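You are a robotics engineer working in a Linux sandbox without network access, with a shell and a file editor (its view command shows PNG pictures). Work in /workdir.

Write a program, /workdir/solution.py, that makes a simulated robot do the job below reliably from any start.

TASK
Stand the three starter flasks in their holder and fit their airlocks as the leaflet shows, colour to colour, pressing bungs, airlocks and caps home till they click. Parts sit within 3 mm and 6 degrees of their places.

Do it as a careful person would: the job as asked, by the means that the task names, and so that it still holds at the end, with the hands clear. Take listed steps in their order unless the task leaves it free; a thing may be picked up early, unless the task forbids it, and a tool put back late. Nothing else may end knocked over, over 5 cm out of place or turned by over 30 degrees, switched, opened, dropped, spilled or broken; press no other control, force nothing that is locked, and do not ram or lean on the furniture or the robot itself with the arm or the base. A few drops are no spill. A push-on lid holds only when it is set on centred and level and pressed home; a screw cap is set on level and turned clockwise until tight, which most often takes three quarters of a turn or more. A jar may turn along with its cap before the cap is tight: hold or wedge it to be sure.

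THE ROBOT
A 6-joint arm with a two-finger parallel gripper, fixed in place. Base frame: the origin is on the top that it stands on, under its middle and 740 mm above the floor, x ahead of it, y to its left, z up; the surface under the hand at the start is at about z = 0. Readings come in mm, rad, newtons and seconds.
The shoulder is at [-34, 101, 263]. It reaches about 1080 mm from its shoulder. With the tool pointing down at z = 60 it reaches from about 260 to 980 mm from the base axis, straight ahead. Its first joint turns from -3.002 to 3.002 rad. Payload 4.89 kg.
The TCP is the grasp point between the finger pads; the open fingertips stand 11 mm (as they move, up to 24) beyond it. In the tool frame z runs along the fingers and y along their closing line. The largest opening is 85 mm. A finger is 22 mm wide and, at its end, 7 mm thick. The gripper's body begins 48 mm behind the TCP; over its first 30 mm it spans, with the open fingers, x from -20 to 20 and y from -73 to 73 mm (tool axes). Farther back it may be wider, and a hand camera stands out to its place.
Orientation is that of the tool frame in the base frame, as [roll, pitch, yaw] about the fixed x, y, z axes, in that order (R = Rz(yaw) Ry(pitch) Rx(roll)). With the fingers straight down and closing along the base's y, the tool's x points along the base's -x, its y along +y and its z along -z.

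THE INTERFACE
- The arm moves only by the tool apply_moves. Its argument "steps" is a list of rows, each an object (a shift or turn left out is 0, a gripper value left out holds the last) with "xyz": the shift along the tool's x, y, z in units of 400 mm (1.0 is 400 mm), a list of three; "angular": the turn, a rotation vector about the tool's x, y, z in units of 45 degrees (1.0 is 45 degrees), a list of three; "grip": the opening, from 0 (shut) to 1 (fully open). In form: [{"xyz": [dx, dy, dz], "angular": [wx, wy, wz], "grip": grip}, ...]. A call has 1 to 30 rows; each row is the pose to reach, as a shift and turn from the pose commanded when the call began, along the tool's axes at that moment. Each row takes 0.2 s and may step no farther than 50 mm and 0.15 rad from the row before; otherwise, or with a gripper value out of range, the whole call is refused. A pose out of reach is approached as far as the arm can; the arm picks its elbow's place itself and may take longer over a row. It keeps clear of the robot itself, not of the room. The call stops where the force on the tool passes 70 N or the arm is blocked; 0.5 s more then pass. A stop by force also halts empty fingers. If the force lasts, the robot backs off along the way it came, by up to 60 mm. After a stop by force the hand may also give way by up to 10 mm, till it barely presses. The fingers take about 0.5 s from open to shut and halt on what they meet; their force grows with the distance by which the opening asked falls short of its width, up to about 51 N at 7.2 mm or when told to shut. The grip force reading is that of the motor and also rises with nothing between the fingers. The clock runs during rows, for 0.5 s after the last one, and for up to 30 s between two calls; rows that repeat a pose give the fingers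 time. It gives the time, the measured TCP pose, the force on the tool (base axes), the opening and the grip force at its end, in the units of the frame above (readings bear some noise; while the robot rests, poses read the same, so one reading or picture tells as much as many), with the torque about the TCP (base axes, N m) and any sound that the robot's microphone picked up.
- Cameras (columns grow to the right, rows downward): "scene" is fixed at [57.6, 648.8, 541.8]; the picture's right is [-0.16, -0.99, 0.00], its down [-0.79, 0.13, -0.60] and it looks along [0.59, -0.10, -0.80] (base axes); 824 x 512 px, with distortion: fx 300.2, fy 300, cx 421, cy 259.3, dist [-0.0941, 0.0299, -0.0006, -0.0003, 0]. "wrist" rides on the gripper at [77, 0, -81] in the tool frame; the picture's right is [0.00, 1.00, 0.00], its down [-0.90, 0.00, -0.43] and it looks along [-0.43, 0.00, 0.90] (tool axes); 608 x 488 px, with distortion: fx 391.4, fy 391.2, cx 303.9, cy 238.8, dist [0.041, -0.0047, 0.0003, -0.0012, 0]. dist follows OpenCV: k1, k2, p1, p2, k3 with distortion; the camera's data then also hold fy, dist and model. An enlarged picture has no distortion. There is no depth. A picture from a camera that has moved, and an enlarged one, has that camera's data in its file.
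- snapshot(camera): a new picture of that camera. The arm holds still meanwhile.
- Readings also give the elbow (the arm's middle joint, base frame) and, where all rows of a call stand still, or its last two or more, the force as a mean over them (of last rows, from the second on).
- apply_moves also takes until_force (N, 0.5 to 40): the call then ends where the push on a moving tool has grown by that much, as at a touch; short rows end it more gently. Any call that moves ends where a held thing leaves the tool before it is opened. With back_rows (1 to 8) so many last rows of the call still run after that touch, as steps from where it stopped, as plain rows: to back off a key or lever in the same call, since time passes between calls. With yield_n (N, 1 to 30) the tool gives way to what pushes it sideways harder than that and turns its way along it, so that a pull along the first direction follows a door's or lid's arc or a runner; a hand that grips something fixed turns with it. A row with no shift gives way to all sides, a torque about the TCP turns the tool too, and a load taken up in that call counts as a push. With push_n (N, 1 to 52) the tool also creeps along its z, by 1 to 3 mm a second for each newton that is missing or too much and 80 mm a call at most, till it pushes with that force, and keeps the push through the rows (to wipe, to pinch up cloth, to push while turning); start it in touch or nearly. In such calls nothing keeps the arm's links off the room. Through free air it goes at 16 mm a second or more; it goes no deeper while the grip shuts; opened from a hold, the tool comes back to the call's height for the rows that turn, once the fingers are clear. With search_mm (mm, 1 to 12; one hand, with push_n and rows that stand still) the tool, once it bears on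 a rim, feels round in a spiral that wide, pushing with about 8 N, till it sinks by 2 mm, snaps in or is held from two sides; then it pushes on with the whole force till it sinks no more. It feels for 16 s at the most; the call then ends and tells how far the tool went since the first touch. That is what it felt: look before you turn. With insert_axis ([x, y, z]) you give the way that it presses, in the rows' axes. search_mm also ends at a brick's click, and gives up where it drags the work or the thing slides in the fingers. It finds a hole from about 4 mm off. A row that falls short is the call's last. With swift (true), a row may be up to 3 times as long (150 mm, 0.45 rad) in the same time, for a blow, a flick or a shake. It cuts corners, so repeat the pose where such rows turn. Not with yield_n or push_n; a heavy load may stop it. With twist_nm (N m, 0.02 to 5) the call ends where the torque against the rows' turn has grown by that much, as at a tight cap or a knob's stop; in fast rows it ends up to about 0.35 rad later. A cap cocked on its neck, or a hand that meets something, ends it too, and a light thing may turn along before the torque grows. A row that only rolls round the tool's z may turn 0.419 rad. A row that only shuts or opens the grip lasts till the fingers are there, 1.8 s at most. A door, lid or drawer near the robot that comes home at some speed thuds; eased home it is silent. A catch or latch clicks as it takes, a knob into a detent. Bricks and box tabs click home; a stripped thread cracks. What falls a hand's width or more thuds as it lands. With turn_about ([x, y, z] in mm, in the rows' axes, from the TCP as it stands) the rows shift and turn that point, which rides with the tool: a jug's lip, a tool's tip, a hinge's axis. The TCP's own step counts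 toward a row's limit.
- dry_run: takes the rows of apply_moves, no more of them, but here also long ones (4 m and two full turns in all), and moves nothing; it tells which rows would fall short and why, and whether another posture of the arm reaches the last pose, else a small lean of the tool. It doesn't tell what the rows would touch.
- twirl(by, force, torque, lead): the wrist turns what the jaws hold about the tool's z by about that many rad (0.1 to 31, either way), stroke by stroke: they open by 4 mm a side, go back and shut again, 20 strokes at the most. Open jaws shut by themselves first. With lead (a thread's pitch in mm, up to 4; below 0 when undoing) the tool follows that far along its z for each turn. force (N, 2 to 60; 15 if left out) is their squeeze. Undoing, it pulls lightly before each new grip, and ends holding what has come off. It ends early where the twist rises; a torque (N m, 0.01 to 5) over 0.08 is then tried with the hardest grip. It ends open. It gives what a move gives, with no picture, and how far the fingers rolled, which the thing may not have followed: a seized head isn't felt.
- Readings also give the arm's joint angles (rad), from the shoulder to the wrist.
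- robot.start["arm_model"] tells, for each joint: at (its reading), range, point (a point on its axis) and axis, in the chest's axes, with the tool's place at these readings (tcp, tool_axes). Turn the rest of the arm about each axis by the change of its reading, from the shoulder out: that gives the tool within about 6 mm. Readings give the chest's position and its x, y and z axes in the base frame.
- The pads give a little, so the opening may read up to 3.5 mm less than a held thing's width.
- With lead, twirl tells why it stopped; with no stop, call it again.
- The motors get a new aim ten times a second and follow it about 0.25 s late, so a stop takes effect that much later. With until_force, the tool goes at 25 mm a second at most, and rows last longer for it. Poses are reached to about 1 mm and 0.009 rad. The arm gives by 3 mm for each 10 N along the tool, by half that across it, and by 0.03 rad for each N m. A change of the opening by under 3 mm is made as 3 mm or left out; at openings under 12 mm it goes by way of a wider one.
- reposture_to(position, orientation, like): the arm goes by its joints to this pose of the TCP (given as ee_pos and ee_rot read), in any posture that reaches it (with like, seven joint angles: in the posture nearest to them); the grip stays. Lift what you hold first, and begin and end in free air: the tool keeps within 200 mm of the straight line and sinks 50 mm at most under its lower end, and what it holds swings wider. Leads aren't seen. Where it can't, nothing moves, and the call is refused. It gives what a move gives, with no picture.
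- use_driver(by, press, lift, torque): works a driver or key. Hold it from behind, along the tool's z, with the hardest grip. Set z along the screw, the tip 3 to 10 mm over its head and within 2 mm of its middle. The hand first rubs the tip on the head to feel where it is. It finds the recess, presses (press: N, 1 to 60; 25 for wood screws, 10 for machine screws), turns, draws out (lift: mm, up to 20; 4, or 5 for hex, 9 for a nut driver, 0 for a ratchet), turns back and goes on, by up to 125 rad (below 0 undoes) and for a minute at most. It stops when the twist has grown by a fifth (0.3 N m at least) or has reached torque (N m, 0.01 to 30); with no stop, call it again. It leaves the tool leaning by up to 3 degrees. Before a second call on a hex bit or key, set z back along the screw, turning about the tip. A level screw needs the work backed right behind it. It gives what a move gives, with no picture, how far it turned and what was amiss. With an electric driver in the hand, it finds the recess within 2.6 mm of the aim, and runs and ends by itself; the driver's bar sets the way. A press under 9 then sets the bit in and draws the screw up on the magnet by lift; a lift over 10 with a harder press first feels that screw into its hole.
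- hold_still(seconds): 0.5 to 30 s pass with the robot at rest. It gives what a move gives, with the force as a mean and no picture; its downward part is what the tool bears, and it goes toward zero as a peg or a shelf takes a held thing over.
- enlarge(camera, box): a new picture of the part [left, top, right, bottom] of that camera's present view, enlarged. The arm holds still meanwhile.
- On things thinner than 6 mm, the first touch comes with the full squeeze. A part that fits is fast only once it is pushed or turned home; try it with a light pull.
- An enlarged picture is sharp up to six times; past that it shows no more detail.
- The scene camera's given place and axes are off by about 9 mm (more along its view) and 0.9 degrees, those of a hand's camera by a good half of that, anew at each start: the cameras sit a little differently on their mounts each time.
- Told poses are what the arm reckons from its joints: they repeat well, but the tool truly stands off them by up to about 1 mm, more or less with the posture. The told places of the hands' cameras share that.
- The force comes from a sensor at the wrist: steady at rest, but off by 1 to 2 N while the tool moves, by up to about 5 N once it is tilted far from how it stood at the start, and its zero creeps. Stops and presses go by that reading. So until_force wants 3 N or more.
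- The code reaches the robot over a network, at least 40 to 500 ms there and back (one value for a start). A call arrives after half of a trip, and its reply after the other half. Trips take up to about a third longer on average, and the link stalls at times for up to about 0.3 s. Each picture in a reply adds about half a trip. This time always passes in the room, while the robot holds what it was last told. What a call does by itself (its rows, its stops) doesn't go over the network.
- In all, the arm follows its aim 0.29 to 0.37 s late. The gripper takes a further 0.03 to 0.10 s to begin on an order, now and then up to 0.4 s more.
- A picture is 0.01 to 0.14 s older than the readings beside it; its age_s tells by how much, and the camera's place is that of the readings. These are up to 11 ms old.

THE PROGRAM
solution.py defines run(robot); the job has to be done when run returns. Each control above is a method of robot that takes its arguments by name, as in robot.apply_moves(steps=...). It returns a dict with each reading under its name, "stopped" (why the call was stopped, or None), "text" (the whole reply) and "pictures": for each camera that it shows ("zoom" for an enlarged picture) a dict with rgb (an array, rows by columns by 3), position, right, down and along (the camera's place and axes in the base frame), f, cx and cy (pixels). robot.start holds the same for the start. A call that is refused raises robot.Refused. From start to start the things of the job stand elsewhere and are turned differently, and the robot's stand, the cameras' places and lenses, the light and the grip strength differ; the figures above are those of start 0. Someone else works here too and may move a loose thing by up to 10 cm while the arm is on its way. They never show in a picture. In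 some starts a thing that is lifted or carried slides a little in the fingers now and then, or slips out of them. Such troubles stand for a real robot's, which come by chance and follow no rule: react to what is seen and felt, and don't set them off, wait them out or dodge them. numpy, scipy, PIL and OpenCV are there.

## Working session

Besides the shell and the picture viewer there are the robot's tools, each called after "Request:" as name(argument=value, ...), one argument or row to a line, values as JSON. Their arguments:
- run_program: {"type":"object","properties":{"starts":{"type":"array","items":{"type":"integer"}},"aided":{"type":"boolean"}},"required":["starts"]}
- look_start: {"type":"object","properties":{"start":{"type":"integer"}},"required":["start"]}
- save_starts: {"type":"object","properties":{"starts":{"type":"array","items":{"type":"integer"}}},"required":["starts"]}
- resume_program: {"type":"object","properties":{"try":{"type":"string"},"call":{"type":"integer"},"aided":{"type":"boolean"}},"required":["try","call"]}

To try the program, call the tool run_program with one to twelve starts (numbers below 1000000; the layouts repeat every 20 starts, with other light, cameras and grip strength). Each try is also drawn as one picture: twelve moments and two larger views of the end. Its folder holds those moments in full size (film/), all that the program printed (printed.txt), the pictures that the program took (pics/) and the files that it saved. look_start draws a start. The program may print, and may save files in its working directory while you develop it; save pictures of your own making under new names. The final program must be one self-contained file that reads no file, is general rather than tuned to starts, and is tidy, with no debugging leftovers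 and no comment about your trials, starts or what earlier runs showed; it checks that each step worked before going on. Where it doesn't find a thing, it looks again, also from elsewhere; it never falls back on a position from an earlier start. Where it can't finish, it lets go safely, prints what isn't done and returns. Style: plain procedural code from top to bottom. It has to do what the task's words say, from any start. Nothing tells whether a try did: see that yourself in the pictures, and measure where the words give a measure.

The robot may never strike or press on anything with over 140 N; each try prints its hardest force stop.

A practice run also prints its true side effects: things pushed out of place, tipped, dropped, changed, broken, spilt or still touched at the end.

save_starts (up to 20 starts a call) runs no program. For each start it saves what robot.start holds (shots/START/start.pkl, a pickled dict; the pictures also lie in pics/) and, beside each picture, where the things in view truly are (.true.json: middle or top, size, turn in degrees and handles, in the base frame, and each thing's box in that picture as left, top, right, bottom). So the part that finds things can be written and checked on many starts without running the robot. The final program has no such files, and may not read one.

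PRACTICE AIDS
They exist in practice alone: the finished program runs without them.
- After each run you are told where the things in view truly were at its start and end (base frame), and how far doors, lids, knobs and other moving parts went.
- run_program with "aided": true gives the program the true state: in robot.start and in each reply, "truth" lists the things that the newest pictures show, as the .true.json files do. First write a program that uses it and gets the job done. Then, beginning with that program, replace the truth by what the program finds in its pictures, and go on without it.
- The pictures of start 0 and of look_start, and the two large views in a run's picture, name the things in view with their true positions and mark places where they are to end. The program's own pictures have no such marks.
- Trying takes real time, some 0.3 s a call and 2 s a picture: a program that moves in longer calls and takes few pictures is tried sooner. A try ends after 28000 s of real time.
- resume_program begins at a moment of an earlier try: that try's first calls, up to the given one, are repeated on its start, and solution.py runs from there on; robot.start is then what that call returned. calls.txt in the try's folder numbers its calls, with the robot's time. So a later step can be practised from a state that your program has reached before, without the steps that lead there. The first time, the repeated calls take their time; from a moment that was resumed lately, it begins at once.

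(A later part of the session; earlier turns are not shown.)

Request:
run_program(
  starts=[140,141,143,144,145,146,147,148,149,150,151,152],
  aided=true,
)

```text
start 140: the program ran to its end; ended at 566 s after 358 calls; force stops 0; side effects: none; picture: runs/068_start140/film.png
truly, at the start (base frame, mm): red taped flask middle [356.0, 444.0, 70.0], turned -66.0 degrees; white airlock bell middle [352.0, 734.0, 21.0], turned -94.0 degrees; yellow taped flask middle [47.0, 235.0, 70.0], turned -85.0 degrees; white airlock bell middle [188.0, 726.0, 21.0], turned 113.0 degrees; blue taped flask middle [353.0, 239.0, 70.0], turned -109.0 degrees; white airlock bell middle [250.0, 835.0, 21.0], turned 175.0 degrees; red bung middle [305.0, 884.0, 16.0], turned -151.0 degrees; red banded airlock middle [27.0, 585.0, 17.0], turned -156.0 degrees; red dust cap middle [115.0, 711.0, 6.0], turned 88.0 degrees; yellow bung middle [124.0, 875.0, 16.0], turned -176.0 degrees; yellow banded airlock middle [66.0, 434.0, 17.0], turned -171.0 degrees; yellow dust cap middle [179.0, 781.0, 6.0], turned -75.0 degrees; blue bung middle [88.0, 615.0, 16.0], turned -131.0 degrees; blue banded airlock middle [195.0, 612.0, 25.0], turned -57.0 degrees; blue dust cap middle [190.0, 852.0, 6.0], turned 75.0 degrees
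truly, at the end (base frame, mm): red taped flask middle [192.0, 383.0, 76.0], turned -61.0 degrees; white airlock bell middle [242.0, 792.0, 21.0], turned 81.0 degrees; yellow taped flask middle [190.0, 494.0, 78.0], turned -31.0 degrees; white airlock bell middle [186.0, 504.0, 187.0], turned 109.0 degrees; blue taped flask middle [191.0, 599.0, 76.0], turned -56.0 degrees; white airlock bell middle [193.0, 384.0, 185.0], turned 154.0 degrees; red bung middle [192.0, 383.0, 142.0], turned 119.0 degrees; red banded airlock middle [192.0, 383.0, 177.0], turned -16.0 degrees; red dust cap middle [192.0, 383.0, 221.0], turned 63.0 degrees; yellow bung middle [187.0, 499.0, 144.0], turned 169.0 degrees; yellow banded airlock middle [186.0, 501.0, 179.0], turned -26.0 degrees; yellow dust cap middle [184.0, 504.0, 223.0], turned -112.0 degrees; blue bung middle [191.0, 599.0, 142.0], turned -135.0 degrees; blue banded airlock middle [191.0, 599.0, 177.0], turned -49.0 degrees; blue dust cap middle [190.0, 852.0, 6.0], turned 75.0 degrees
INJECTED ('airlock', 'red') 192 [ 43.6 549.9 239.4] 0.0
red airlock: the arm was stopped on its way (injected drop)
INJECTED ('bell', 'blue') 226 [192.7 600.3 273.6] 0.0
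bell: the arm was stopped on its way (injected drop)
bell: there is no room to take it
bell: there is no room to take it
bell: there is no room to take it
bell: there is no room to take it
bell: there is no room to take it
bell: there is no room to take it
bell: there is no room to take it
bell: there is no room to take it
END red tilt 0 [6.0, 146.0] centre in holder [-0.  -1.3 76. ] est [ 0.8 -1.6 76.3]
END yellow tilt 4 [4.0, 153.0] centre in holder [ 3.   0.5 78. ] est [ 4.3  0.3 78.6]
END blue tilt 0 [6.0, 146.0] centre in holder [-0.  -0.6 76. ] est [ 0.7 -0.5 76.2]
cpu 63
Not done: blue bell, blue cap

start 141: the program ran to its end; ended at 637 s after 369 calls; force stops 0; side effects: none; picture: runs/068_start141/film.png
truly, at the start (base frame, mm): red taped flask middle [1093.0, -148.0, 70.0], turned -129.0 degrees; white airlock bell middle [798.0, -151.0, 21.0], turned -102.0 degrees; yellow taped flask middle [945.0, -374.0, 70.0], turned -95.0 degrees; white airlock bell middle [573.0, -144.0, 21.0], turned -166.0 degrees; blue taped flask middle [771.0, -21.0, 70.0], turned 78.0 degrees; white airlock bell middle [709.0, -391.0, 21.0], turned 94.0 degrees; red bung middle [398.0, -164.0, 16.0], turned -30.0 degrees; red banded airlock middle [497.0, -213.0, 17.0], turned 162.0 degrees; red dust cap middle [397.0, -265.0, 6.0], turned 17.0 degrees; yellow bung middle [648.0, -366.0, 16.0], turned -7.0 degrees; yellow banded airlock middle [805.0, -349.0, 22.0], turned -48.0 degrees; yellow dust cap middle [654.0, -120.0, 6.0], turned 107.0 degrees; blue bung middle [547.0, -526.0, 16.0], turned -122.0 degrees; blue banded airlock middle [521.0, -318.0, 17.0], turned 95.0 degrees; blue dust cap middle [407.0, -347.0, 6.0], turned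 23.0 degrees
truly, at the end (base frame, mm): red taped flask middle [868.0, -256.0, 76.0], turned -86.0 degrees; white airlock bell middle [653.0, -258.0, 185.0], turned -102.0 degrees; yellow taped flask middle [757.0, -259.0, 78.0], turned 149.0 degrees; white airlock bell middle [752.0, -265.0, 187.0], turned -159.0 degrees; blue taped flask middle [652.0, -257.0, 76.0], turned 53.0 degrees; white airlock bell middle [731.0, -445.0, 11.0], turned -100.0 degrees; red bung middle [868.0, -256.0, 142.0], turned -6.0 degrees; red banded airlock middle [868.0, -256.0, 177.0], turned 9.0 degrees; red dust cap middle [397.0, -265.0, 6.0], turned 17.0 degrees; yellow bung middle [753.0, -263.0, 144.0], turned -107.0 degrees; yellow banded airlock middle [751.0, -265.0, 179.0], turned 90.0 degrees; yellow dust cap middle [749.0, -267.0, 223.0], turned 99.0 degrees; blue bung middle [652.0, -257.0, 142.0], turned -99.0 degrees; blue banded airlock middle [652.0, -257.0, 177.0], turned -99.0 degrees; blue dust cap middle [385.0, -329.0, 6.0], turned 107.0 degrees
INJECTED ('bung', 'yellow') 99 [ 750.9 -265.2  174.2] 0.0
yellow bung: the arm was stopped on its way (injected drop)
yellow bung: the fingers met something
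INJECTED ('airlock', 'red') 158 [ 481.6 -257.8  202.6] 0.0
red airlock: the arm was stopped on its way (injected drop)
bell: the fingers did not take it
bell: there is no room to take it
bell: there is no room to take it
bell: there is no room to take it
bell: there is no room to take it
bell: there is no room to take it
INJECTED ('cap', 'blue') 318 [ 538.5 -342.3  146.7] 0.0
blue cap: the arm was stopped on its way (injected drop)
blue cap: there is no room to take it
blue cap: there is no room to take it
blue cap: there is no room to take it
blue cap: there is no room to take it
blue cap: there is no room to take it
blue cap: there is no room to take it
blue cap: there is no room to take it
blue cap: there is no room to take it
END red tilt 0 [6.0, 146.0] centre in holder [ 0.7 -2.  76. ] est [ 0.  -0.6 75.8]
END yellow tilt 4 [5.0, 152.0] centre in holder [ 3.7  1.1 78. ] est [ 3.5  1.7 78.4]
END blue tilt 0 [6.0, 146.0] centre in holder [ 0.7 -0.8 76. ] est [ 0.   0.8 75.7]
cpu 62
Not done: red bell, red cap, blue cap

start 143: the program ran to its end; ended at 587 s after 352 calls; force stops 0; side effects: none; picture: runs/068_start143/film.png
truly, at the start (base frame, mm): red taped flask middle [320.0, 476.0, 70.0], turned -90.0 degrees; white airlock bell middle [321.0, 753.0, 21.0], turned 43.0 degrees; yellow taped flask middle [40.0, 406.0, 70.0], turned 128.0 degrees; white airlock bell middle [93.0, 698.0, 21.0], turned 109.0 degrees; blue taped flask middle [73.0, 221.0, 70.0], turned -52.0 degrees; white airlock bell middle [340.0, 708.0, 21.0], turned -31.0 degrees; red bung middle [132.0, 807.0, 16.0], turned -111.0 degrees; red banded airlock middle [-163.0, 856.0, 17.0], turned 125.0 degrees; red dust cap middle [81.0, 532.0, 6.0],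 turned 19.0 degrees; yellow bung middle [235.0, 811.0, 16.0], turned 20.0 degrees; yellow banded airlock middle [-14.0, 570.0, 17.0], turned 172.0 degrees; yellow dust cap middle [366.0, 625.0, 6.0], turned 26.0 degrees; blue bung middle [147.0, 721.0, 16.0], turned -104.0 degrees; blue banded airlock middle [191.0, 610.0, 25.0], turned -94.0 degrees; blue dust cap middle [108.0, 879.0, 6.0], turned 166.0 degrees
truly, at the end (base frame, mm): red taped flask middle [193.0, 381.0, 76.0], turned -85.0 degrees; white airlock bell middle [183.0, 500.0, 187.0], turned 48.0 degrees; yellow taped flask middle [189.0, 494.0, 78.0], turned 126.0 degrees; white airlock bell middle [193.0, 381.0, 185.0], turned 112.0 degrees; blue taped flask middle [191.0, 598.0, 76.0], turned 13.0 degrees; white airlock bell middle [191.0, 598.0, 185.0], turned -11.0 degrees; red bung middle [193.0, 381.0, 142.0], turned -135.0 degrees; red banded airlock middle [193.0, 381.0, 177.0], turned -30.0 degrees; red dust cap middle [80.0, 540.0, 6.0], turned -45.0 degrees; yellow bung middle [186.0, 498.0, 144.0], turned 12.0 degrees; yellow banded airlock middle [184.0, 499.0, 179.0], turned -32.0 degrees; yellow dust cap middle [181.0, 502.0, 223.0], turned 33.0 degrees; blue bung middle [191.0, 598.0, 142.0], turned -112.0 degrees; blue banded airlock middle [191.0, 598.0, 177.0], turned -16.0 degrees; blue dust cap middle [191.0, 598.0, 221.0], turned 151.0 degrees
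INJECTED ('bell', 'blue') 208 [236.7 640.9 218.5] 0.0
bell: the arm was stopped on its way (injected drop)
INJECTED ('cap', 'red') 301 [ 81.8 531.9 265.8] 0.0
red cap: the arm was stopped on its way (injected drop)
red cap: there is no room to take it
red cap: there is no room to take it
red cap: there is no room to take it
red cap: there is no room to take it
red cap: there is no room to take it
red cap: there is no room to take it
red cap: there is no room to take it
red cap: there is no room to take it
END red tilt 0 [6.0, 146.0] centre in holder [-0.5 -1.7 76. ] est [-1.2 -1.2 75.1]
END yellow tilt 4 [5.0, 152.0] centre in holder [ 4.5  2.4 78. ] est [ 3.6  2.1 78.3]
END blue tilt 0 [6.0, 146.0] centre in holder [ 0.5  0.4 76. ] est [-0.3  0.6 75.8]
cpu 61
Not done: red cap

start 144: the program ran to its end; ended at 841 s after 446 calls; force stops 0; side effects: none; picture: runs/068_start144/film.png
truly, at the start (base frame, mm): red taped flask middle [1006.0, -309.0, 70.0], turned -111.0 degrees; white airlock bell middle [372.0, -313.0, 21.0], turned -36.0 degrees; yellow taped flask middle [838.0, -378.0, 70.0], turned -21.0 degrees; white airlock bell middle [405.0, -500.0, 21.0], turned 10.0 degrees; blue taped flask middle [1009.0, -155.0, 70.0], turned -78.0 degrees; white airlock bell middle [573.0, -280.0, 21.0], turned -109.0 degrees; red bung middle [526.0, -82.0, 16.0], turned 104.0 degrees; red banded airlock middle [471.0, -206.0, 17.0], turned 95.0 degrees; red dust cap middle [479.0, -286.0, 6.0], turned 59.0 degrees; yellow bung middle [733.0, -380.0, 16.0], turned -132.0 degrees; yellow banded airlock middle [659.0, -248.0, 25.0], turned -127.0 degrees; yellow dust cap middle [635.0, -88.0, 6.0], turned 29.0 degrees; blue bung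 middle [724.0, -70.0, 16.0], turned -85.0 degrees; blue banded airlock middle [448.0, -367.0, 17.0], turned -107.0 degrees; blue dust cap middle [391.0, -573.0, 6.0], turned 86.0 degrees; airlock stand middle [455.0, -422.0, 18.0], turned -180.0 degrees
truly, at the end (base frame, mm): red taped flask middle [868.0, -257.0, 76.0], turned -168.0 degrees; white airlock bell middle [652.0, -260.0, 185.0], turned 6.0 degrees; yellow taped flask middle [757.0, -259.0, 78.0], turned -30.0 degrees; white airlock bell middle [405.0, -500.0, 21.0], turned 10.0 degrees; blue taped flask middle [652.0, -257.0, 76.0], turned 166.0 degrees; white airlock bell middle [751.0, -265.0, 187.0], turned -121.0 degrees; red bung middle [868.0, -257.0, 142.0], turned 105.0 degrees; red banded airlock middle [198.0, -67.0, 17.0], turned 138.0 degrees; red dust cap middle [479.0, -286.0, 6.0], turned 59.0 degrees; yellow bung middle [753.0, -263.0, 144.0], turned -122.0 degrees; yellow banded airlock middle [751.0, -265.0, 179.0], turned 96.0 degrees; yellow dust cap middle [749.0, -268.0, 223.0], turned 21.0 degrees; blue bung middle [652.0, -257.0, 142.0], turned -96.0 degrees; blue banded airlock middle [652.0, -257.0, 177.0], turned 176.0 degrees; blue dust cap middle [652.0, -257.0, 221.0], turned 110.0 degrees
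INJECTED ('bung', 'blue') 138 [724.2 -71.1 125.1] 0.0
blue bung: the arm was stopped on its way (injected drop)
red airlock: the fingers did not take it
INJECTED ('airlock', 'red') 179 [ 568.1 -279.9  121.2] 0.0
red airlock: the arm was stopped on its way (injected drop)
red airlock: it was not found
red airlock: it was not found
red airlock: it was not found
red airlock: it was not found
red airlock: it was not found
red airlock: it was not found
red airlock: it was not found
red airlock: it was not found
INJECTED ('bell', 'blue') 385 [ 478.7 -333.1  110.9] 0.0
bell: the arm was stopped on its way (injected drop)
END red tilt 0 [6.0, 146.0] centre in holder [ 0.1 -1.2 76. ] est [ 0.6  0.2 76. ]
END yellow tilt 5 [5.0, 152.0] centre in holder [ 3.1  1.  78. ] est [ 3.5  2.  78.8]
END blue tilt 0 [6.0, 146.0] centre in holder [ 0.1 -0.9 76. ] est [ 0.2  0.2 75.4]
cpu 60
Not done: red airlock, red bell, red cap

start 145: the program ran to its end; ended at 521 s after 327 calls; force stops 0; side effects: none; picture: runs/068_start145/film.png
truly, at the start (base frame, mm): red taped flask middle [297.0, 402.0, 70.0], turned -56.0 degrees; white airlock bell middle [-8.0, 566.0, 21.0], turned -46.0 degrees; yellow taped flask middle [118.0, 262.0, 70.0], turned -157.0 degrees; white airlock bell middle [65.0, 748.0, 21.0], turned 70.0 degrees; blue taped flask middle [-8.0, 421.0, 70.0], turned 117.0 degrees; white airlock bell middle [302.0, 834.0, 21.0], turned -63.0 degrees; red bung middle [29.0, 681.0, 16.0], turned -51.0 degrees; red banded airlock middle [-194.0, 830.0, 17.0], turned 83.0 degrees; red dust cap middle [82.0, 860.0, 6.0], turned 173.0 degrees; yellow bung middle [186.0, 769.0, 16.0], turned 157.0 degrees; yellow banded airlock middle [-87.0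, 781.0, 17.0], turned -169.0 degrees; yellow dust cap middle [-49.0, 683.0, 6.0], turned 126.0 degrees; blue bung middle [223.0, 917.0, 16.0], turned 133.0 degrees; blue banded airlock middle [123.0, 881.0, 17.0], turned -139.0 degrees; blue dust cap middle [276.0, 711.0, 6.0], turned 80.0 degrees; airlock leaflet middle [-195.0, 521.0, 133.0], turned 90.0 degrees
truly, at the end (base frame, mm): red taped flask middle [145.0, 432.0, 76.0], turned -44.0 degrees; white airlock bell middle [144.0, 432.0, 185.0], turned -69.0 degrees; yellow taped flask middle [141.0, 543.0, 78.0], turned 126.0 degrees; white airlock bell middle [137.0, 550.0, 187.0], turned 50.0 degrees; blue taped flask middle [142.0, 648.0, 76.0], turned 121.0 degrees; white airlock bell middle [144.0, 648.0, 185.0], turned -51.0 degrees; red bung middle [145.0, 432.0, 142.0], turned -64.0 degrees; red banded airlock middle [145.0, 432.0, 177.0], turned 104.0 degrees; red dust cap middle [145.0, 432.0, 221.0], turned -149.0 degrees; yellow bung middle [138.0, 547.0, 144.0], turned 156.0 degrees; yellow banded airlock middle [136.0, 549.0, 179.0], turned -11.0 degrees; yellow dust cap middle [134.0, 552.0, 223.0], turned 134.0 degrees; blue bung middle [142.0, 648.0, 142.0], turned -167.0 degrees; blue banded airlock middle [142.0, 648.0, 177.0], turned 2.0 degrees; blue dust cap middle [142.0, 648.0, 221.0], turned 88.0 degrees
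INJECTED ('bung', 'red') 118 [ 60.5 549.2 137.7] 0.0
red bung: the arm was stopped on its way (injected drop)
INJECTED ('airlock', 'red') 189 [-16.4 749.7 159.2] 0.0
red airlock: the arm was stopped on its way (injected drop)
END red tilt 0 [6.0, 146.0] centre in holder [-0.2 -1.4 76. ] est [-0.2 -1.6 76. ]
END yellow tilt 4 [5.0, 152.0] centre in holder [ 2.8  2.7 78. ] est [ 2.7  2.1 78.3]
END blue tilt 0 [6.0, 146.0] centre in holder [-0.2  1.8 76. ] est [-0.7  1.  75.8]
cpu 46
All three flasks stand in the holder with their airlocks fitted.

start 146: the program ran to its end; ended at 556 s after 275 calls; force stops 0; side effects: none; picture: runs/068_start146/film.png
truly, at the start (base frame, mm): red taped flask middle [333.0, 206.0, 70.0], turned 11.0 degrees; white airlock bell middle [-22.0, 423.0, 21.0], turned -48.0 degrees; yellow taped flask middle [24.0, 334.0, 70.0], turned 62.0 degrees; white airlock bell middle [192.0, 873.0, 21.0], turned 149.0 degrees; blue taped flask middle [287.0, 358.0, 70.0], turned -100.0 degrees; white airlock bell middle [35.0, 720.0, 21.0], turned 130.0 degrees; red bung middle [204.0, 798.0, 16.0], turned -149.0 degrees; red banded airlock middle [125.0, 655.0, 26.0], turned -53.0 degrees; red dust cap middle [293.0, 503.0, 6.0], turned -152.0 degrees; yellow bung middle [327.0, 653.0, 16.0], turned 158.0 degrees; yellow banded airlock middle [30.0, 650.0, 17.0], turned 78.0 degrees; yellow dust cap middle [7.0, 558.0, 6.0], turned 113.0 degrees; blue bung middle [90.0, 796.0, 16.0], turned 156.0 degrees; blue banded airlock middle [-49.0, 657.0, 17.0], turned -154.0 degrees; blue dust cap middle [-98.0, 870.0, 6.0], turned 167.0 degrees
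truly, at the end (base frame, mm): red taped flask middle [143.0, 432.0, 76.0], turned 51.0 degrees; white airlock bell middle [-79.0, 549.0, 11.0], turned -169.0 degrees; yellow taped flask middle [-47.0, 405.0, 40.0], turned 96.0 degrees; white airlock bell middle [143.0, 649.0, 185.0], turned 160.0 degrees; blue taped flask middle [143.0, 648.0, 76.0], turned -80.0 degrees; white airlock bell middle [35.0, 720.0, 21.0], turned 130.0 degrees; red bung middle [143.0, 432.0, 142.0], turned -157.0 degrees; red banded airlock middle [143.0, 432.0, 177.0], turned 5.0 degrees; red dust cap middle [293.0, 503.0, 6.0], turned -152.0 degrees; yellow bung middle [327.0, 653.0, 16.0], turned 158.0 degrees; yellow banded airlock middle [30.0, 650.0, 17.0], turned 78.0 degrees; yellow dust cap middle [383.0, 159.0, 6.0], turned 38.0 degrees; blue bung middle [143.0, 648.0, 142.0], turned -178.0 degrees; blue banded airlock middle [143.0, 648.0, 177.0], turned -17.0 degrees; blue dust cap middle [143.0, 648.0, 221.0], turned 144.0 degrees
INJECTED ('flask', 'yellow') 63 [ 93.4 477.  106.7] 0.0
yellow flask: the arm was stopped on its way (injected drop)
yellow flask: there is no room to take it
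yellow flask: there is no room to take it
yellow flask: there is no room to take it
yellow flask: there is no room to take it
yellow flask: there is no room to take it
red flask: it slipped from the fingers
INJECTED ('bung', 'blue') 120 [ 85.9 686.4 184.6] 0.0
blue bung: the arm was stopped on its way (injected drop)
bell: there is no room to take it
bell: there is no room to take it
bell: there is no room to take it
bell: there is no room to take it
bell: there is no room to take it
END red tilt 0 [6.0, 146.0] centre in holder [ 0.2 -0.2 76. ] est [ 0.  -0.2 76. ]
END yellow tilt 91 [-20.0, 101.0] centre in holder [-135.1  189.8   40. ] est [-136.5  189.7   31.1]
END blue tilt 0 [6.0, 146.0] centre in holder [ 0.2  0.1 76. ] est [-0.4  0.3 75.8]
cpu 92
Not done: yellow flask, yellow bung, yellow airlock, red bell, yellow bell, red cap, yellow cap

start 147: the program ran to its end; ended at 676 s after 346 calls; force stops 0; side effects: none; picture: runs/068_start147/film.png
truly, at the start (base frame, mm): red taped flask middle [281.0, 426.0, 70.0], turned 117.0 degrees; white airlock bell middle [317.0, 689.0, 21.0], turned -64.0 degrees; yellow taped flask middle [107.0, 292.0, 70.0], turned 91.0 degrees; white airlock bell middle [211.0, 817.0, 21.0], turned -80.0 degrees; blue taped flask middle [-5.0, 458.0, 70.0], turned 36.0 degrees; white airlock bell middle [-199.0, 721.0, 21.0], turned 72.0 degrees; red bung middle [230.0, 573.0, 17.0], turned -34.0 degrees; red banded airlock middle [292.0, 773.0, 17.0], turned 173.0 degrees; red dust cap middle [-3.0, 696.0, 6.0], turned 165.0 degrees; yellow bung middle [25.0, 980.0, 16.0], turned -142.0 degrees; yellow banded airlock middle [-118.0, 904.0, 17.0], turned 152.0 degrees; yellow dust cap middle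 [109.0, 761.0, 6.0], turned -109.0 degrees; blue bung middle [95.0, 886.0, 16.0], turned 71.0 degrees; blue banded airlock middle [18.0, 599.0, 17.0], turned -93.0 degrees; blue dust cap middle [116.0, 964.0, 6.0], turned -55.0 degrees; airlock leaflet middle [-182.0, 436.0, 133.0], turned 90.0 degrees
truly, at the end (base frame, mm): red taped flask middle [144.0, 432.0, 76.0], turned 129.0 degrees; white airlock bell middle [144.0, 649.0, 185.0], turned -49.0 degrees; yellow taped flask middle [142.0, 544.0, 78.0], turned 36.0 degrees; white airlock bell middle [144.0, 429.0, 185.0], turned -79.0 degrees; blue taped flask middle [142.0, 648.0, 76.0], turned 32.0 degrees; white airlock bell middle [137.0, 552.0, 187.0], turned 72.0 degrees; red bung middle [144.0, 432.0, 142.0], turned 8.0 degrees; red banded airlock middle [144.0, 432.0, 177.0], turned 16.0 degrees; red dust cap middle [144.0, 432.0, 221.0], turned 148.0 degrees; yellow bung middle [139.0, 548.0, 144.0], turned -79.0 degrees; yellow banded airlock middle [138.0, 551.0, 179.0], turned 16.0 degrees; yellow dust cap middle [136.0, 554.0, 223.0], turned -116.0 degrees; blue bung middle [142.0, 648.0, 142.0], turned 65.0 degrees; blue banded airlock middle [142.0, 648.0, 177.0], turned 42.0 degrees; blue dust cap middle [142.0, 648.0, 221.0], turned 20.0 degrees
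INJECTED ('flask', 'yellow') 46 [127.7 343.3  77.4] 0.0
yellow flask: the arm was stopped on its way (injected drop)
INJECTED ('bung', 'red') 132 [186.6 505.4 152.7] 0.0
red bung: the arm was stopped on its way (injected drop)
INJECTED ('airlock', 'blue') 161 [ 17.3 552.3 142.3] 0.0
blue airlock: the arm was stopped on its way (injected drop)
END red tilt 0 [6.0, 146.0] centre in holder [-1.   0.1 76. ] est [-0.6 -1.3 75.7]
END yellow tilt 4 [5.0, 152.0] centre in holder [ 3.  2. 78.] est [ 3.7 -0.1 78.4]
END blue tilt 0 [6.0, 146.0] centre in holder [-1.  2. 76.] est [ 0.5 -0.5 74.6]
cpu 56
All three flasks stand in the holder with their airlocks fitted.

start 148: the program ran to its end; ended at 643 s after 392 calls; force stops 0; side effects: none; picture: runs/068_start148/film.png
truly, at the start (base frame, mm): red taped flask middle [380.0, 250.0, 70.0], turned 128.0 degrees; white airlock bell middle [459.0, 624.0, 21.0], turned -138.0 degrees; yellow taped flask middle [367.0, 503.0, 70.0], turned -70.0 degrees; white airlock bell middle [254.0, 796.0, 21.0], turned -71.0 degrees; blue taped flask middle [162.0, 291.0, 70.0], turned 110.0 degrees; white airlock bell middle [156.0, 526.0, 21.0], turned -86.0 degrees; red bung middle [140.0, 661.0, 16.0], turned 129.0 degrees; red dust cap middle [62.0, 650.0, 6.0], turned 88.0 degrees; yellow bung middle [469.0, 899.0, 16.0], turned 46.0 degrees; yellow banded airlock middle [161.0, 779.0, 17.0], turned 161.0 degrees; yellow dust cap middle [413.0, 823.0, 6.0], turned -69.0 degrees; blue bung middle [83.0, 494.0, 16.0], turned -35.0 degrees; blue banded airlock middle [422.0, 728.0, 17.0], turned -93.0 degrees; blue dust cap middle [376.0, 642.0, 6.0], turned 82.0 degrees; long dip tube middle [306.0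, -108.0, 128.0], turned 90.0 degrees
truly, at the end (base frame, mm): red taped flask middle [243.0, 431.0, 76.0], turned 154.0 degrees; white airlock bell middle [243.0, 649.0, 185.0], turned -127.0 degrees; yellow taped flask middle [241.0, 543.0, 78.0], turned -54.0 degrees; white airlock bell middle [236.0, 549.0, 187.0], turned -87.0 degrees; blue taped flask middle [243.0, 648.0, 76.0], turned 32.0 degrees; white airlock bell middle [485.0, 279.0, 10.0], turned 120.0 degrees; red bung middle [243.0, 431.0, 142.0], turned 106.0 degrees; red banded airlock middle [243.0, 431.0, 177.0], turned 34.0 degrees; red dust cap middle [62.0, 650.0, 6.0], turned 88.0 degrees; yellow bung middle [238.0, 547.0, 144.0], turned 119.0 degrees; yellow banded airlock middle [236.0, 549.0, 179.0], turned -18.0 degrees; yellow dust cap middle [233.0, 551.0, 223.0], turned -61.0 degrees; blue bung middle [243.0, 648.0, 142.0], turned -42.0 degrees; blue banded airlock middle [243.0, 648.0, 177.0], turned 5.0 degrees; blue dust cap middle [243.0, 648.0, 221.0], turned 85.0 degrees
INJECTED ('airlock', 'red') 178 [-13.8 727.6 282.6] 0.0
red airlock: the arm was stopped on its way (injected drop)
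INJECTED ('bell', 'red') 240 [168.1 515.7 262.6] 0.0
bell: the arm was stopped on its way (injected drop)
bell: the fingers met something
bell: the arm was stopped on its way (out of reach)
bell: it did not go in
bell: it did not go in
bell: it did not go in
bell: it is not where it was seen
INJECTED ('cap', 'blue') 351 [376.9 641.1 266.4] 0.0
blue cap: the arm was stopped on its way (injected drop)
END red tilt 0 [6.0, 146.0] centre in holder [ 0.5  1.5 76. ] est [-1.  -0.2 75.2]
END yellow tilt 4 [5.0, 152.0] centre in holder [ 4.5  3.8 78. ] est [ 3.7  1.6 77.9]
END blue tilt 0 [6.0, 146.0] centre in holder [ 1.5  2.1 76. ] est [ 0.7 -0.9 76. ]
cpu 55
Not done: red bell, red cap

start 149: the program ran to its end; ended at 518 s after 333 calls; force stops 0; side effects: none; picture: runs/068_start149/film.png
truly, at the start (base frame, mm): red taped flask middle [904.0, -85.0, 70.0], turned -175.0 degrees; white airlock bell middle [525.0, -476.0, 21.0], turned -167.0 degrees; yellow taped flask middle [1037.0, -117.0, 70.0], turned 100.0 degrees; white airlock bell middle [748.0, -169.0, 21.0], turned -38.0 degrees; blue taped flask middle [1069.0, -354.0, 70.0], turned -149.0 degrees; white airlock bell middle [501.0, -253.0, 21.0], turned -67.0 degrees; red bung middle [653.0, -303.0, 16.0], turned 33.0 degrees; red banded airlock middle [484.0, -562.0, 17.0], turned -3.0 degrees; red dust cap middle [665.0, -598.0, 6.0], turned -126.0 degrees; yellow bung middle [699.0, -95.0, 16.0], turned 103.0 degrees; yellow banded airlock middle [717.0, -383.0, 17.0], turned -153.0 degrees; yellow dust cap middle [847.0, -357.0, 6.0], turned 3.0 degrees; blue bung middle [552.0, -53.0, 16.0], turned -100.0 degrees; blue banded airlock middle [924.0, -418.0, 17.0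], turned 167.0 degrees; blue dust cap middle [555.0, -344.0, 6.0], turned 172.0 degrees; airlock stand middle [555.0, -422.0, 18.0], turned -180.0 degrees
truly, at the end (base frame, mm): red taped flask middle [968.0, -257.0, 76.0], turned 129.0 degrees; white airlock bell middle [969.0, -258.0, 185.0], turned -97.0 degrees; yellow taped flask middle [857.0, -259.0, 78.0], turned 13.0 degrees; white airlock bell middle [751.0, -258.0, 185.0], turned -54.0 degrees; blue taped flask middle [752.0, -257.0, 76.0], turned -55.0 degrees; white airlock bell middle [850.0, -268.0, 187.0], turned -64.0 degrees; red bung middle [968.0, -257.0, 142.0], turned -73.0 degrees; red banded airlock middle [968.0, -257.0, 177.0], turned 133.0 degrees; red dust cap middle [968.0, -257.0, 221.0], turned -73.0 degrees; yellow bung middle [853.0, -263.0, 144.0], turned 97.0 degrees; yellow banded airlock middle [851.0, -265.0, 179.0], turned 114.0 degrees; yellow dust cap middle [849.0, -268.0, 223.0], turned 21.0 degrees; blue bung middle [752.0, -257.0, 142.0], turned -106.0 degrees; blue banded airlock middle [752.0, -257.0, 177.0], turned 137.0 degrees; blue dust cap middle [752.0, -257.0, 221.0], turned -173.0 degrees
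INJECTED ('flask', 'yellow') 45 [ 927.8 -102.6  266.1] 0.0
yellow flask: the arm was stopped on its way (injected drop)
INJECTED ('bung', 'red') 95 [ 730.5 -321.3  138.3] 0.0
red bung: the arm was stopped on its way (injected drop)
INJECTED ('cap', 'yellow') 286 [ 846.7 -355.3  185.5] 0.0
yellow cap: the arm was stopped on its way (injected drop)
END red tilt 0 [6.0, 146.0] centre in holder [-0.3  0.8 76. ] est [-0.  -1.1 75.6]
END yellow tilt 5 [4.0, 153.0] centre in holder [ 2.7  2.6 78. ] est [ 2.6  0.6 78.6]
END blue tilt 0 [6.0, 146.0] centre in holder [-0.3  0.4 76. ] est [ 0.2 -1.4 75.8]
cpu 52
All three flasks stand in the holder with their airlocks fitted.

start 150: the program ran to its end; ended at 555 s after 356 calls; force stops 0; side effects: none; picture: runs/068_start150/film.png
truly, at the start (base frame, mm): red taped flask middle [304.0, 443.0, 70.0], turned 93.0 degrees; white airlock bell middle [-56.0, 524.0, 21.0], turned 15.0 degrees; yellow taped flask middle [12.0, 327.0, 70.0], turned -66.0 degrees; white airlock bell middle [258.0, 526.0, 21.0], turned 175.0 degrees; blue taped flask middle [134.0, 177.0, 70.0], turned -128.0 degrees; white airlock bell middle [202.0, 786.0, 21.0], turned 157.0 degrees; red bung middle [105.0, 769.0, 16.0], turned -169.0 degrees; red banded airlock middle [-27.0, 973.0, 17.0], turned 84.0 degrees; red dust cap middle [-21.0, 625.0, 6.0], turned -84.0 degrees; yellow bung middle [313.0, 661.0, 16.0], turned -79.0 degrees; yellow banded airlock middle [2.0, 537.0, 17.0], turned -3.0 degrees; yellow dust cap middle [408.0, 827.0, 6.0], turned -82.0 degrees; blue bung middle [64.0, 659.0, 16.0], turned 140.0 degrees; blue banded airlock middle [308.0, 764.0, 17.0], turned -62.0 degrees; blue dust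 cap middle [234.0, 907.0, 6.0], turned 92.0 degrees; airlock leaflet middle [-191.0, 473.0, 133.0], turned 88.0 degrees
truly, at the end (base frame, mm): red taped flask middle [145.0, 431.0, 76.0], turned 105.0 degrees; white airlock bell middle [146.0, 431.0, 185.0], turned -17.0 degrees; yellow taped flask middle [142.0, 544.0, 78.0], turned -121.0 degrees; white airlock bell middle [144.0, 649.0, 185.0], turned -170.0 degrees; blue taped flask middle [143.0, 648.0, 76.0], turned -35.0 degrees; white airlock bell middle [135.0, 552.0, 187.0], turned 168.0 degrees; red bung middle [145.0, 431.0, 142.0], turned 180.0 degrees; red banded airlock middle [145.0, 431.0, 177.0], turned -14.0 degrees; red dust cap middle [145.0, 431.0, 221.0], turned -129.0 degrees; yellow bung middle [139.0, 548.0, 144.0], turned -62.0 degrees; yellow banded airlock middle [138.0, 551.0, 179.0], turned 9.0 degrees; yellow dust cap middle [136.0, 554.0, 223.0], turned -75.0 degrees; blue bung middle [143.0, 648.0, 142.0], turned 122.0 degrees; blue banded airlock middle [143.0, 648.0, 177.0], turned -8.0 degrees; blue dust cap middle [143.0, 648.0, 221.0], turned 138.0 degrees; airlock leaflet middle [-191.0, 473.0, 133.0], turned 88.0 degrees
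INJECTED ('flask', 'blue') 28 [177.  410.5 172. ] 0.0
blue flask: the arm was stopped on its way (injected drop)
INJECTED ('bung', 'blue') 112 [ 63.  657.6 184.9] 0.0
blue bung: the arm was stopped on its way (injected drop)
INJECTED ('airlock', 'blue') 181 [325.2 713.3  98.6] 0.0
blue airlock: the arm was stopped on its way (injected drop)
END red tilt 0 [6.0, 146.0] centre in holder [-0.3 -1.8 76. ] est [-1.1 -2.5 76. ]
END yellow tilt 4 [4.0, 153.0] centre in holder [ 4.7  1.2 78. ] est [ 3.5  1.1 78.4]
END blue tilt 0 [6.0, 146.0] centre in holder [ 0.7  0.2 76. ] est [-0.5 -0.2 75.5]
cpu 54
All three flasks stand in the holder with their airlocks fitted.

start 151: the program ran to its end; ended at 682 s after 435 calls; force stops 0; side effects: none; picture: runs/068_start151/film.png
truly, at the start (base frame, mm): red taped flask middle [346.0, 290.0, 70.0], turned 133.0 degrees; white airlock bell middle [424.0, 857.0, 21.0], turned -48.0 degrees; yellow taped flask middle [209.0, 281.0, 70.0], turned -107.0 degrees; white airlock bell middle [358.0, 523.0, 21.0], turned 24.0 degrees; blue taped flask middle [91.0, 414.0, 70.0], turned -64.0 degrees; white airlock bell middle [147.0, 758.0, 21.0], turned 144.0 degrees; red bung middle [275.0, 769.0, 16.0], turned 56.0 degrees; red banded airlock middle [299.0, 847.0, 17.0], turned 89.0 degrees; red dust cap middle [491.0, 767.0, 6.0], turned -154.0 degrees; yellow bung middle [128.0, 697.0, 16.0], turned -120.0 degrees; yellow banded airlock middle [242.0, 538.0, 26.0], turned -23.0 degrees; yellow dust cap middle [194.0, 846.0, 6.0], turned -81.0 degrees; blue bung middle [263.0, 942.0, 16.0], turned 147.0 degrees; blue banded airlock middle [167.0, 626.0, 24.0], turned 104.0 degrees; blue dust cap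 middle [407.0, 655.0, 6.0], turned -141.0 degrees; airlock leaflet middle [-86.0, 542.0, 133.0], turned 88.0 degrees
truly, at the end (base frame, mm): red taped flask middle [244.0, 433.0, 76.0], turned 154.0 degrees; white airlock bell middle [237.0, 553.0, 187.0], turned 9.0 degrees; yellow taped flask middle [242.0, 544.0, 78.0], turned -166.0 degrees; white airlock bell middle [243.0, 650.0, 185.0], turned 44.0 degrees; blue taped flask middle [242.0, 648.0, 76.0], turned -98.0 degrees; white airlock bell middle [244.0, 435.0, 185.0], turned 151.0 degrees; red bung middle [244.0, 433.0, 142.0], turned -6.0 degrees; red banded airlock middle [244.0, 433.0, 177.0], turned 23.0 degrees; red dust cap middle [244.0, 433.0, 221.0], turned -153.0 degrees; yellow bung middle [239.0, 548.0, 144.0], turned -132.0 degrees; yellow banded airlock middle [238.0, 550.0, 179.0], turned -162.0 degrees; yellow dust cap middle [236.0, 553.0, 223.0], turned -61.0 degrees; blue bung middle [242.0, 648.0, 142.0], turned -128.0 degrees; blue banded airlock middle [242.0, 648.0, 177.0], turned 5.0 degrees; blue dust cap middle [242.0, 648.0, 221.0], turned -126.0 degrees
INJECTED ('flask', 'yellow') 83 [257.6 463.8  73.6] 0.0
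yellow flask: the arm was stopped on its way (injected drop)
INJECTED ('bung', 'red') 196 [244.6 662.6 264.6] 0.0
red bung: the arm was stopped on its way (injected drop)
yellow cap: it did not go in
yellow cap: it did not go in
INJECTED ('cap', 'red') 410 [425.5 673.1 182.9] 0.0
red cap: the arm was stopped on its way (injected drop)
END red tilt 0 [6.0, 146.0] centre in holder [ 0.5 -1.8 76. ] est [ 1.2 -1.7 75.9]
END yellow tilt 4 [5.0, 152.0] centre in holder [ 3.5  0.2 78. ] est [ 3.9  0.7 79.2]
END blue tilt 0 [6.0, 146.0] centre in holder [-0.5  0.2 76. ] est [ 0.6  0.7 75.9]
cpu 61
All three flasks stand in the holder with their airlocks fitted.

start 152: the program ran to its end; ended at 528 s after 293 calls; force stops 0; side effects: none; picture: runs/068_start152/film.png
truly, at the start (base frame, mm): red taped flask middle [379.0, -129.0, 70.0], turned -18.0 degrees; white airlock bell middle [247.0, -755.0, 21.0], turned 67.0 degrees; yellow taped flask middle [389.0, -364.0, 70.0], turned -9.0 degrees; white airlock bell middle [555.0, -692.0, 21.0], turned 112.0 degrees; blue taped flask middle [109.0, -275.0, 70.0], turned 76.0 degrees; white airlock bell middle [360.0, -470.0, 21.0], turned 0.0 degrees; red bung middle [501.0, -645.0, 16.0], turned 103.0 degrees; red banded airlock middle [215.0, -705.0, 17.0], turned -89.0 degrees; red dust cap middle [374.0, -264.0, 6.0], turned -159.0 degrees; yellow bung middle [218.0, -599.0, 16.0], turned -172.0 degrees; yellow banded airlock middle [414.0, -496.0, 17.0], turned -34.0 degrees; yellow dust cap middle [298.0, -605.0, 6.0], turned -103.0 degrees; blue bung middle [93.0, -720.0, 16.0], turned 92.0 degrees; blue banded airlock middle [327.0, -710.0, 17.0], turned -108.0 degrees; blue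 dust cap middle [113.0, -420.0, 6.0], turned 2.0 degrees; airlock leaflet middle [592.0, -291.0, 133.0], turned -88.0 degrees
truly, at the end (base frame, mm): red taped flask middle [257.0, -232.0, 76.0], turned -14.0 degrees; white airlock bell middle [266.0, -353.0, 187.0], turned 87.0 degrees; yellow taped flask middle [259.0, -343.0, 79.0], turned -17.0 degrees; white airlock bell middle [555.0, -692.0, 21.0], turned 112.0 degrees; blue taped flask middle [32.0, -243.0, 70.0], turned 90.0 degrees; white airlock bell middle [257.0, -232.0, 185.0], turned -6.0 degrees; red bung middle [257.0, -232.0, 142.0], turned 88.0 degrees; red banded airlock middle [257.0, -232.0, 177.0], turned 7.0 degrees; red dust cap middle [257.0, -232.0, 221.0], turned -166.0 degrees; yellow bung middle [262.0, -348.0, 145.0], turned -163.0 degrees; yellow banded airlock middle [264.0, -351.0, 180.0], turned -124.0 degrees; yellow dust cap middle [267.0, -354.0, 224.0], turned -96.0 degrees; blue bung middle [93.0, -720.0, 16.0], turned 92.0 degrees; blue banded airlock middle [327.0, -710.0, 17.0], turned -108.0 degrees; blue dust cap middle [113.0, -420.0, 6.0], turned 2.0 degrees
INJECTED ('flask', 'blue') 30 [ 104.7 -362.1   87.4] 0.0
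blue flask: the arm was stopped on its way (injected drop)
blue flask: there is no room to take it
blue flask: there is no room to take it
blue flask: it was not found
blue flask: there is no room to take it
blue flask: it was not found
blue flask: there is no room to take it
INJECTED ('bung', 'yellow') 128 [ 248.  -501.8  116.7] 0.0
yellow bung: the arm was stopped on its way (injected drop)
INJECTED ('bell', 'yellow') 213 [ 220.2 -647.8  264.9] 0.0
bell: the arm was stopped on its way (injected drop)
bell: it is not to be seen in its place
END red tilt 0 [6.0, 146.0] centre in holder [-0.1 -0.4 76. ] est [-0.2 -1.  75.7]
END yellow tilt 6 [4.0, 154.0] centre in holder [ 2.8  1.8 79. ] est [ 3.8  0.6 78.7]
END blue tilt 0 [0.0, 140.0] centre in holder [-204.9 -225.3   70. ] est [-205.4 -225.1   70. ]
cpu 76
Not done: blue flask, blue bung, blue airlock, blue bell, blue cap
```

```bash
cd /workdir; for s in 140 141 143; do echo "##### $s"; grep -v '^    ' runs/068_start$s/full.txt | awk '/INJECTED .*(bell|cap)/||/RECOVER bell/{c=22} c>0{print; c--}' | cut -c1-200 | uniq | head -48; done
```

```text
##### 140
INJECTED ('bell', 'blue') 226 [192.7 600.3 273.6] 0.0
  RECOVER bell 226 [193.  600.2 330.5] 0.0
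  SEARCH bell 227
  plan bell: lean -0 lowest 33 cost 0+0 open 39.5 away [-0. -0. 70.]
== fit bell blue call 247 t 413.6 cpu 54
  plan bell: lean -0 lowest 33 cost 0+0 open 39.5 away [-0. -0. 70.]
  look 249: moved 99 [bell est [242.6 793.6  21. ] tilt 180.0 err [0.6 1.6 0. ] true tilt 180 z [0.0, 42.0]]
  plan: none for bell
  RECOVER bell 249 [241.9 793.3 127.4] 40.0
  SEARCH bell 249
  plan bell: lean -0 lowest 33 cost 0+0 open 39.5 away [-0. -0. 70.]
== fit bell blue call 253 t 426.5 cpu 55
  plan bell: lean -0 lowest 33 cost 0+0 open 39.5 away [-0. -0. 70.]
  look 255: moved 99 [bell est [242.2 793.9  21. ] tilt 180.0 err [0.2 1.9 0. ] true tilt 180 z [0.0, 42.0]]
  plan: none for bell
  RECOVER bell 255 [241.3 793.2 127.7] 40.0
  SEARCH bell 255
  plan bell: lean -0 lowest 33 cost 0+0 open 39.5 away [-0.  0. 70.]
== fit bell blue call 259 t 434.0 cpu 56
  plan bell: lean -0 lowest 33 cost 0+0 open 39.5 away [-0.  0. 70.]
  look 261: moved 99 [bell est [242.2 793.8  21. ] tilt 180.0 err [0.2 1.8 0. ] true tilt 180 z [0.0, 42.0]]
  plan: none for bell
  RECOVER bell 261 [242.1 793.3 127.2] 40.0
  SEARCH bell 261
  plan bell: lean -0 lowest 33 cost 0+0 open 39.5 away [ 0.  0. 70.]
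== aside bell blue call 265 t 442.4 cpu 56
  plan bell: lean -0 lowest 33 cost 0+0 open 39.5 away [ 0.  0. 70.]
  look 267: moved 99 [bell est [242.2 793.6  21. ] tilt 180.0 err [0.2 1.6 0. ] true tilt 180 z [0.0, 42.0]]
  plan: none for bell
  RECOVER bell 267 [241.5 793.4 127. ] 40.0
  SEARCH bell 267
  plan bell: lean -0 lowest 33 cost 0+0 open 39.5 away [ 0.  0. 70.]
== fit bell blue call 271 t 450.1 cpu 57
  plan bell: lean -0 lowest 33 cost 0+0 open 39.5 away [ 0.  0. 70.]
  look 273: moved 99 [bell est [241.9 793.7  21. ] tilt 180.0 err [-0.1  1.7  0. ] true tilt 180 z [0.0, 42.0]]
  plan: none for bell
  RECOVER bell 273 [241.9 793.1 127.7] 40.0
  SEARCH bell 273
  plan bell: lean -0 lowest 33 cost 0+0 open 39.5 away [-0.  0. 70.]
== fit bell blue call 277 t 457.1 cpu 58
  plan bell: lean -0 lowest 33 cost 0+0 open 39.5 away [-0.  0. 70.]
  look 279: moved 99 [bell est [242.2 793.7  21. ] tilt 180.0 err [0.2 1.7 0. ] true tilt 180 z [0.0, 42.0]]
  plan: none for bell
  RECOVER bell 279 [242.1 793.6 127.8] 40.0
  SEARCH bell 279
  plan bell: lean -0 lowest 33 cost 0+0 open 39.5 away [-0.  0. 70.]
== fit bell blue call 283 t 464.2 cpu 58
  plan bell: lean -0 lowest 33 cost 0+0 open 39.5 away [-0.  0. 70.]
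##### 141
  RECOVER bell 232 [ 722.6 -435.6   57.8] 40.0
  SEARCH bell 233
  plan: none for bell
  RECOVER bell 239 [ 576.6 -488.5  103.2] 40.0
  SEARCH bell 239
  plan: none for bell
  RECOVER bell 245 [ 576.6 -488.5  103.4] 40.0
  SEARCH bell 245
  plan: none for bell
  RECOVER bell 251 [ 577.  -488.7  104. ] 40.0
  SEARCH bell 251
  plan: none for bell
  RECOVER bell 257 [ 577.  -488.7  103.6] 40.0
  SEARCH bell 257
  plan: none for bell
  RECOVER bell 263 [ 577.5 -488.2  103.5] 40.0
  plan bell: lean -0 lowest 33 cost 0+0 open 39.5 away [ 0.  0. 70.]
== fit bell yellow call 263 t 477.3 cpu 53
  plan bell: lean -0 lowest 33 cost 0+0 open 39.5 away [ 0.  0. 70.]
  look 265: moved 0 [bell est [ 573.7 -144.3   21. ] tilt 0.0 err [ 0.7 -0.3 -0. ] true tilt 0 z [0.0, 42.0]]
  load 271: shift [ 1.3 -0.1 -1.2] turn [ 0.1  0.1 -0. ] [bell est [ 747.9 -264.5  261.6] tilt 4.8 err [-0.1 -0.5  0.6] true tilt 5 z [239.0, 283.0]] [yellow airlock est [ 751.5 -264.7  178.8] tilt 4.
  done NO CLICK [bell est [ 751.  -265.2  186.8] tilt 4.9 err [-1.  -0.2 -0.2] true tilt 4 z [165.0, 209.0]]
  plan bell: lean -12 lowest 33 cost 15+2 open 39.5 away [12.6 -7.3 68.5]
== fit bell blue call 278 t 500.4 cpu 54
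  plan bell: lean -12 lowest 33 cost 15+2 open 39.5 away [12.6 -7.3 68.5]
  look 280: moved 0 [bell est [ 798.6 -151.6   21. ] tilt 0.0 err [ 0.6 -0.6 -0. ] true tilt 0 z [0.0, 42.0]]
  load 286: shift [ 0.9 -0.1 -0.9] turn [0.  0.1 0. ] [bell est [ 652.2 -256.9  260.5] tilt 0.1 err [0.2 0.1 0.5] true tilt 0 z [238.0, 281.0]] [blue airlock est [ 653.2 -258.1  176.6] tilt 0.1 err [ 
  done NO CLICK [bell est [ 653.2 -258.1  184.6] tilt 0.1 err [ 0.2 -0.1 -0.4] true tilt 0 z [164.0, 206.0]]
  plan yellow cap: lean -0 lowest 1.5 cost 0+2 open 59 away [-0.  0. 70.]
== fit yellow cap yellow call 293 t 522.0 cpu 54
  plan yellow cap: lean -0 lowest 1.5 cost 0+2 open 59 away [-0.  0. 70.]
  look 295: moved 0 [yellow cap est [ 655.3 -120.6    6. ] tilt 0.0 err [ 1.3 -0.6 -0. ] true tilt 0 z [0.0, 12.0]]
  load 301: shift [ 0.4  0.  -0.7] turn [ 0.1 -0.  -0. ] [yellow cap est [ 747.4 -270.2  267.9] tilt 4.5 err [ 0.4 -0.2  0.9] true tilt 5 z [259.0, 276.0]] [yellow airlock est [ 751.8 -265.   178.9] t
  done clicked [yellow cap est [ 749.5 -267.9  222.9] tilt 4.7 err [ 0.5 -0.9 -0.1] true tilt 4 z [215.0, 231.0]]
  plan blue cap: lean -0 lowest 1.5 cost 0+2 open 59 away [-0.  0. 70.]
== fit blue cap blue call 310 t 546.6 cpu 55
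  plan blue cap: lean -0 lowest 1.5 cost 0+2 open 59 away [-0.  0. 70.]
INJECTED ('cap', 'blue') 318 [ 538.5 -342.3  146.7] 0.0
  RECOVER blue cap 318 [ 538.6 -342.2  170.5] 0.0
  SEARCH blue cap 319
  plan blue cap: lean -0 lowest 1.5 cost 0+2 open 59 away [-0. -0. 70.]
== fit blue cap blue call 323 t 566.8 cpu 56
  plan blue cap: lean -0 lowest 1.5 cost 0+2 open 59 away [-0. -0. 70.]
  look 325: moved 99 [blue cap est [ 385.1 -330.3    6. ] tilt 180.0 err [ 0.1 -1.3  0. ] true tilt 180 z [0.0, 12.0]]
  plan: none for blue cap
  RECOVER blue cap 325 [ 385.8 -329.9   93.1] 59.1
  SEARCH blue cap 325
  plan blue cap: lean -0 lowest 1.5 cost 0+2 open 59 away [-0.  0. 70.]
##### 143
INJECTED ('bell', 'blue') 208 [236.7 640.9 218.5] 0.0
  RECOVER bell 208 [237.1 641.4 275.3] 0.0
  SEARCH bell 209
  plan bell: lean -0 lowest 33 cost 0+0 open 39.5 away [ 0.  0. 70.]
== fit bell blue call 213 t 375.0 cpu 45
  plan bell: lean -0 lowest 33 cost 0+0 open 39.5 away [ 0.  0. 70.]
  look 215: moved 0 [bell est [298.9 685.4  21. ] tilt 0.0 err [ 0.9 -0.6 -0. ] true tilt 0 z [0.0, 42.0]]
  load 221: shift [-0.  -0.1  0.7] turn [ 0.  -0.1 -0. ] [bell est [194.2 597.  258.7] tilt 0.4 err [ 0.2 -1.  -0.3] true tilt 1 z [238.0, 280.0]] [blue airlock est [191.2 597.2 176.8] tilt 0.0 err [ 
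  done NO CLICK [bell est [191.2 597.2 184.8] tilt 0.0 err [ 0.2 -0.8 -0.2] true tilt 0 z [164.0, 206.0]]
  plan bell: lean -0 lowest 33 cost 0+0 open 39.5 away [-0. -0. 70.]
== fit bell yellow call 228 t 396.4 cpu 46
  plan bell: lean -0 lowest 33 cost 0+0 open 39.5 away [-0. -0. 70.]
  look 230: moved 0 [bell est [321.7 752.7  21. ] tilt 0.0 err [ 0.7 -0.3 -0. ] true tilt 0 z [0.0, 42.0]]
  load 236: shift [-0.  -0.3  1. ] turn [ 0.  -0.1  0. ] [bell est [182.9 500.9 259.7] tilt 4.5 err [-0.1 -1.1 -1.3] true tilt 4 z [239.0, 282.0]] [yellow airlock est [183.4 498.3 178.8] tilt 4.6 err 
  done NO CLICK [bell est [183.  498.7 186.8] tilt 4.6 err [-0.  -1.3 -0.2] true tilt 4 z [166.0, 209.0]]
  plan bell: lean -12 lowest 33 cost 15+4 open 39.5 away [ 3.8 14.1 68.5]
== fit bell red call 243 t 418.9 cpu 47
  plan bell: lean -12 lowest 33 cost 15+4 open 39.5 away [ 3.8 14.1 68.5]
  look 245: moved 0 [bell est [ 92.5 698.1  21. ] tilt 0.0 err [-0.5  0.1 -0. ] true tilt 0 z [0.0, 42.0]]
  load 251: shift [ 0.2 -0.1 -0.7] turn [-0.1  0.  -0. ] [bell est [192.1 379.5 259.3] tilt 0.2 err [-0.9 -0.5  0.3] true tilt 0 z [238.0, 280.0]] [red airlock est [192.5 380.9 176.1] tilt 0.1 err [-0
  done NO CLICK [bell est [192.5 380.9 184.1] tilt 0.1 err [-0.5 -0.1 -0.9] true tilt 0 z [164.0, 206.0]]
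  plan blue cap: lean -0 lowest 1.5 cost 0+17 open 59 away [ 0.  0. 70.]
== fit blue cap blue call 258 t 444.7 cpu 48
INJECTED ('cap', 'red') 301 [ 81.8 531.9 265.8] 0.0
  RECOVER red cap 301 [ 78.3 532.3 292.3] 0.0
  SEARCH red cap 302
  plan red cap: lean -24 lowest 1.5 cost 6+3 open 59 away [-28.5   0.   63.9]
== fit red cap red call 306 t 516.8 cpu 51
  plan red cap: lean -24 lowest 1.5 cost 6+3 open 59 away [-28.5   0.   63.9]
  look 308: moved 99 [red cap est [ 79.6 539.4   6. ] tilt 180.0 err [-0.4 -0.6  0. ] true tilt 180 z [0.0, 12.0]]
  plan: none for red cap
  RECOVER red cap 308 [ 47.  538.   89.6] 59.1
  SEARCH red cap 308
  plan red cap: lean -24 lowest 1.5 cost 6+3 open 59 away [-28.5   0.   63.9]
== fit red cap red call 312 t 525.6 cpu 52
  plan red cap: lean -24 lowest 1.5 cost 6+3 open 59 away [-28.5   0.   63.9]
  look 314: moved 99 [red cap est [ 79.8 539.2   6. ] tilt 180.0 err [-0.2 -0.8  0. ] true tilt 180 z [0.0, 12.0]]
  plan: none for red cap
  RECOVER red cap 314 [ 47.1 538.1  90.4] 59.1
  SEARCH red cap 314
  plan red cap: lean -24 lowest 1.5 cost 6+3 open 59 away [-28.5   0.   63.9]
== fit red cap red call 318 t 534.3 cpu 53
  plan red cap: lean -24 lowest 1.5 cost 6+3 open 59 away [-28.5   0.   63.9]
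  look 320: moved 99 [red cap est [ 79.7 539.3   6. ] tilt 180.0 err [-0.3 -0.7  0. ] true tilt 180 z [0.0, 12.0]]
  plan: none for red cap
```

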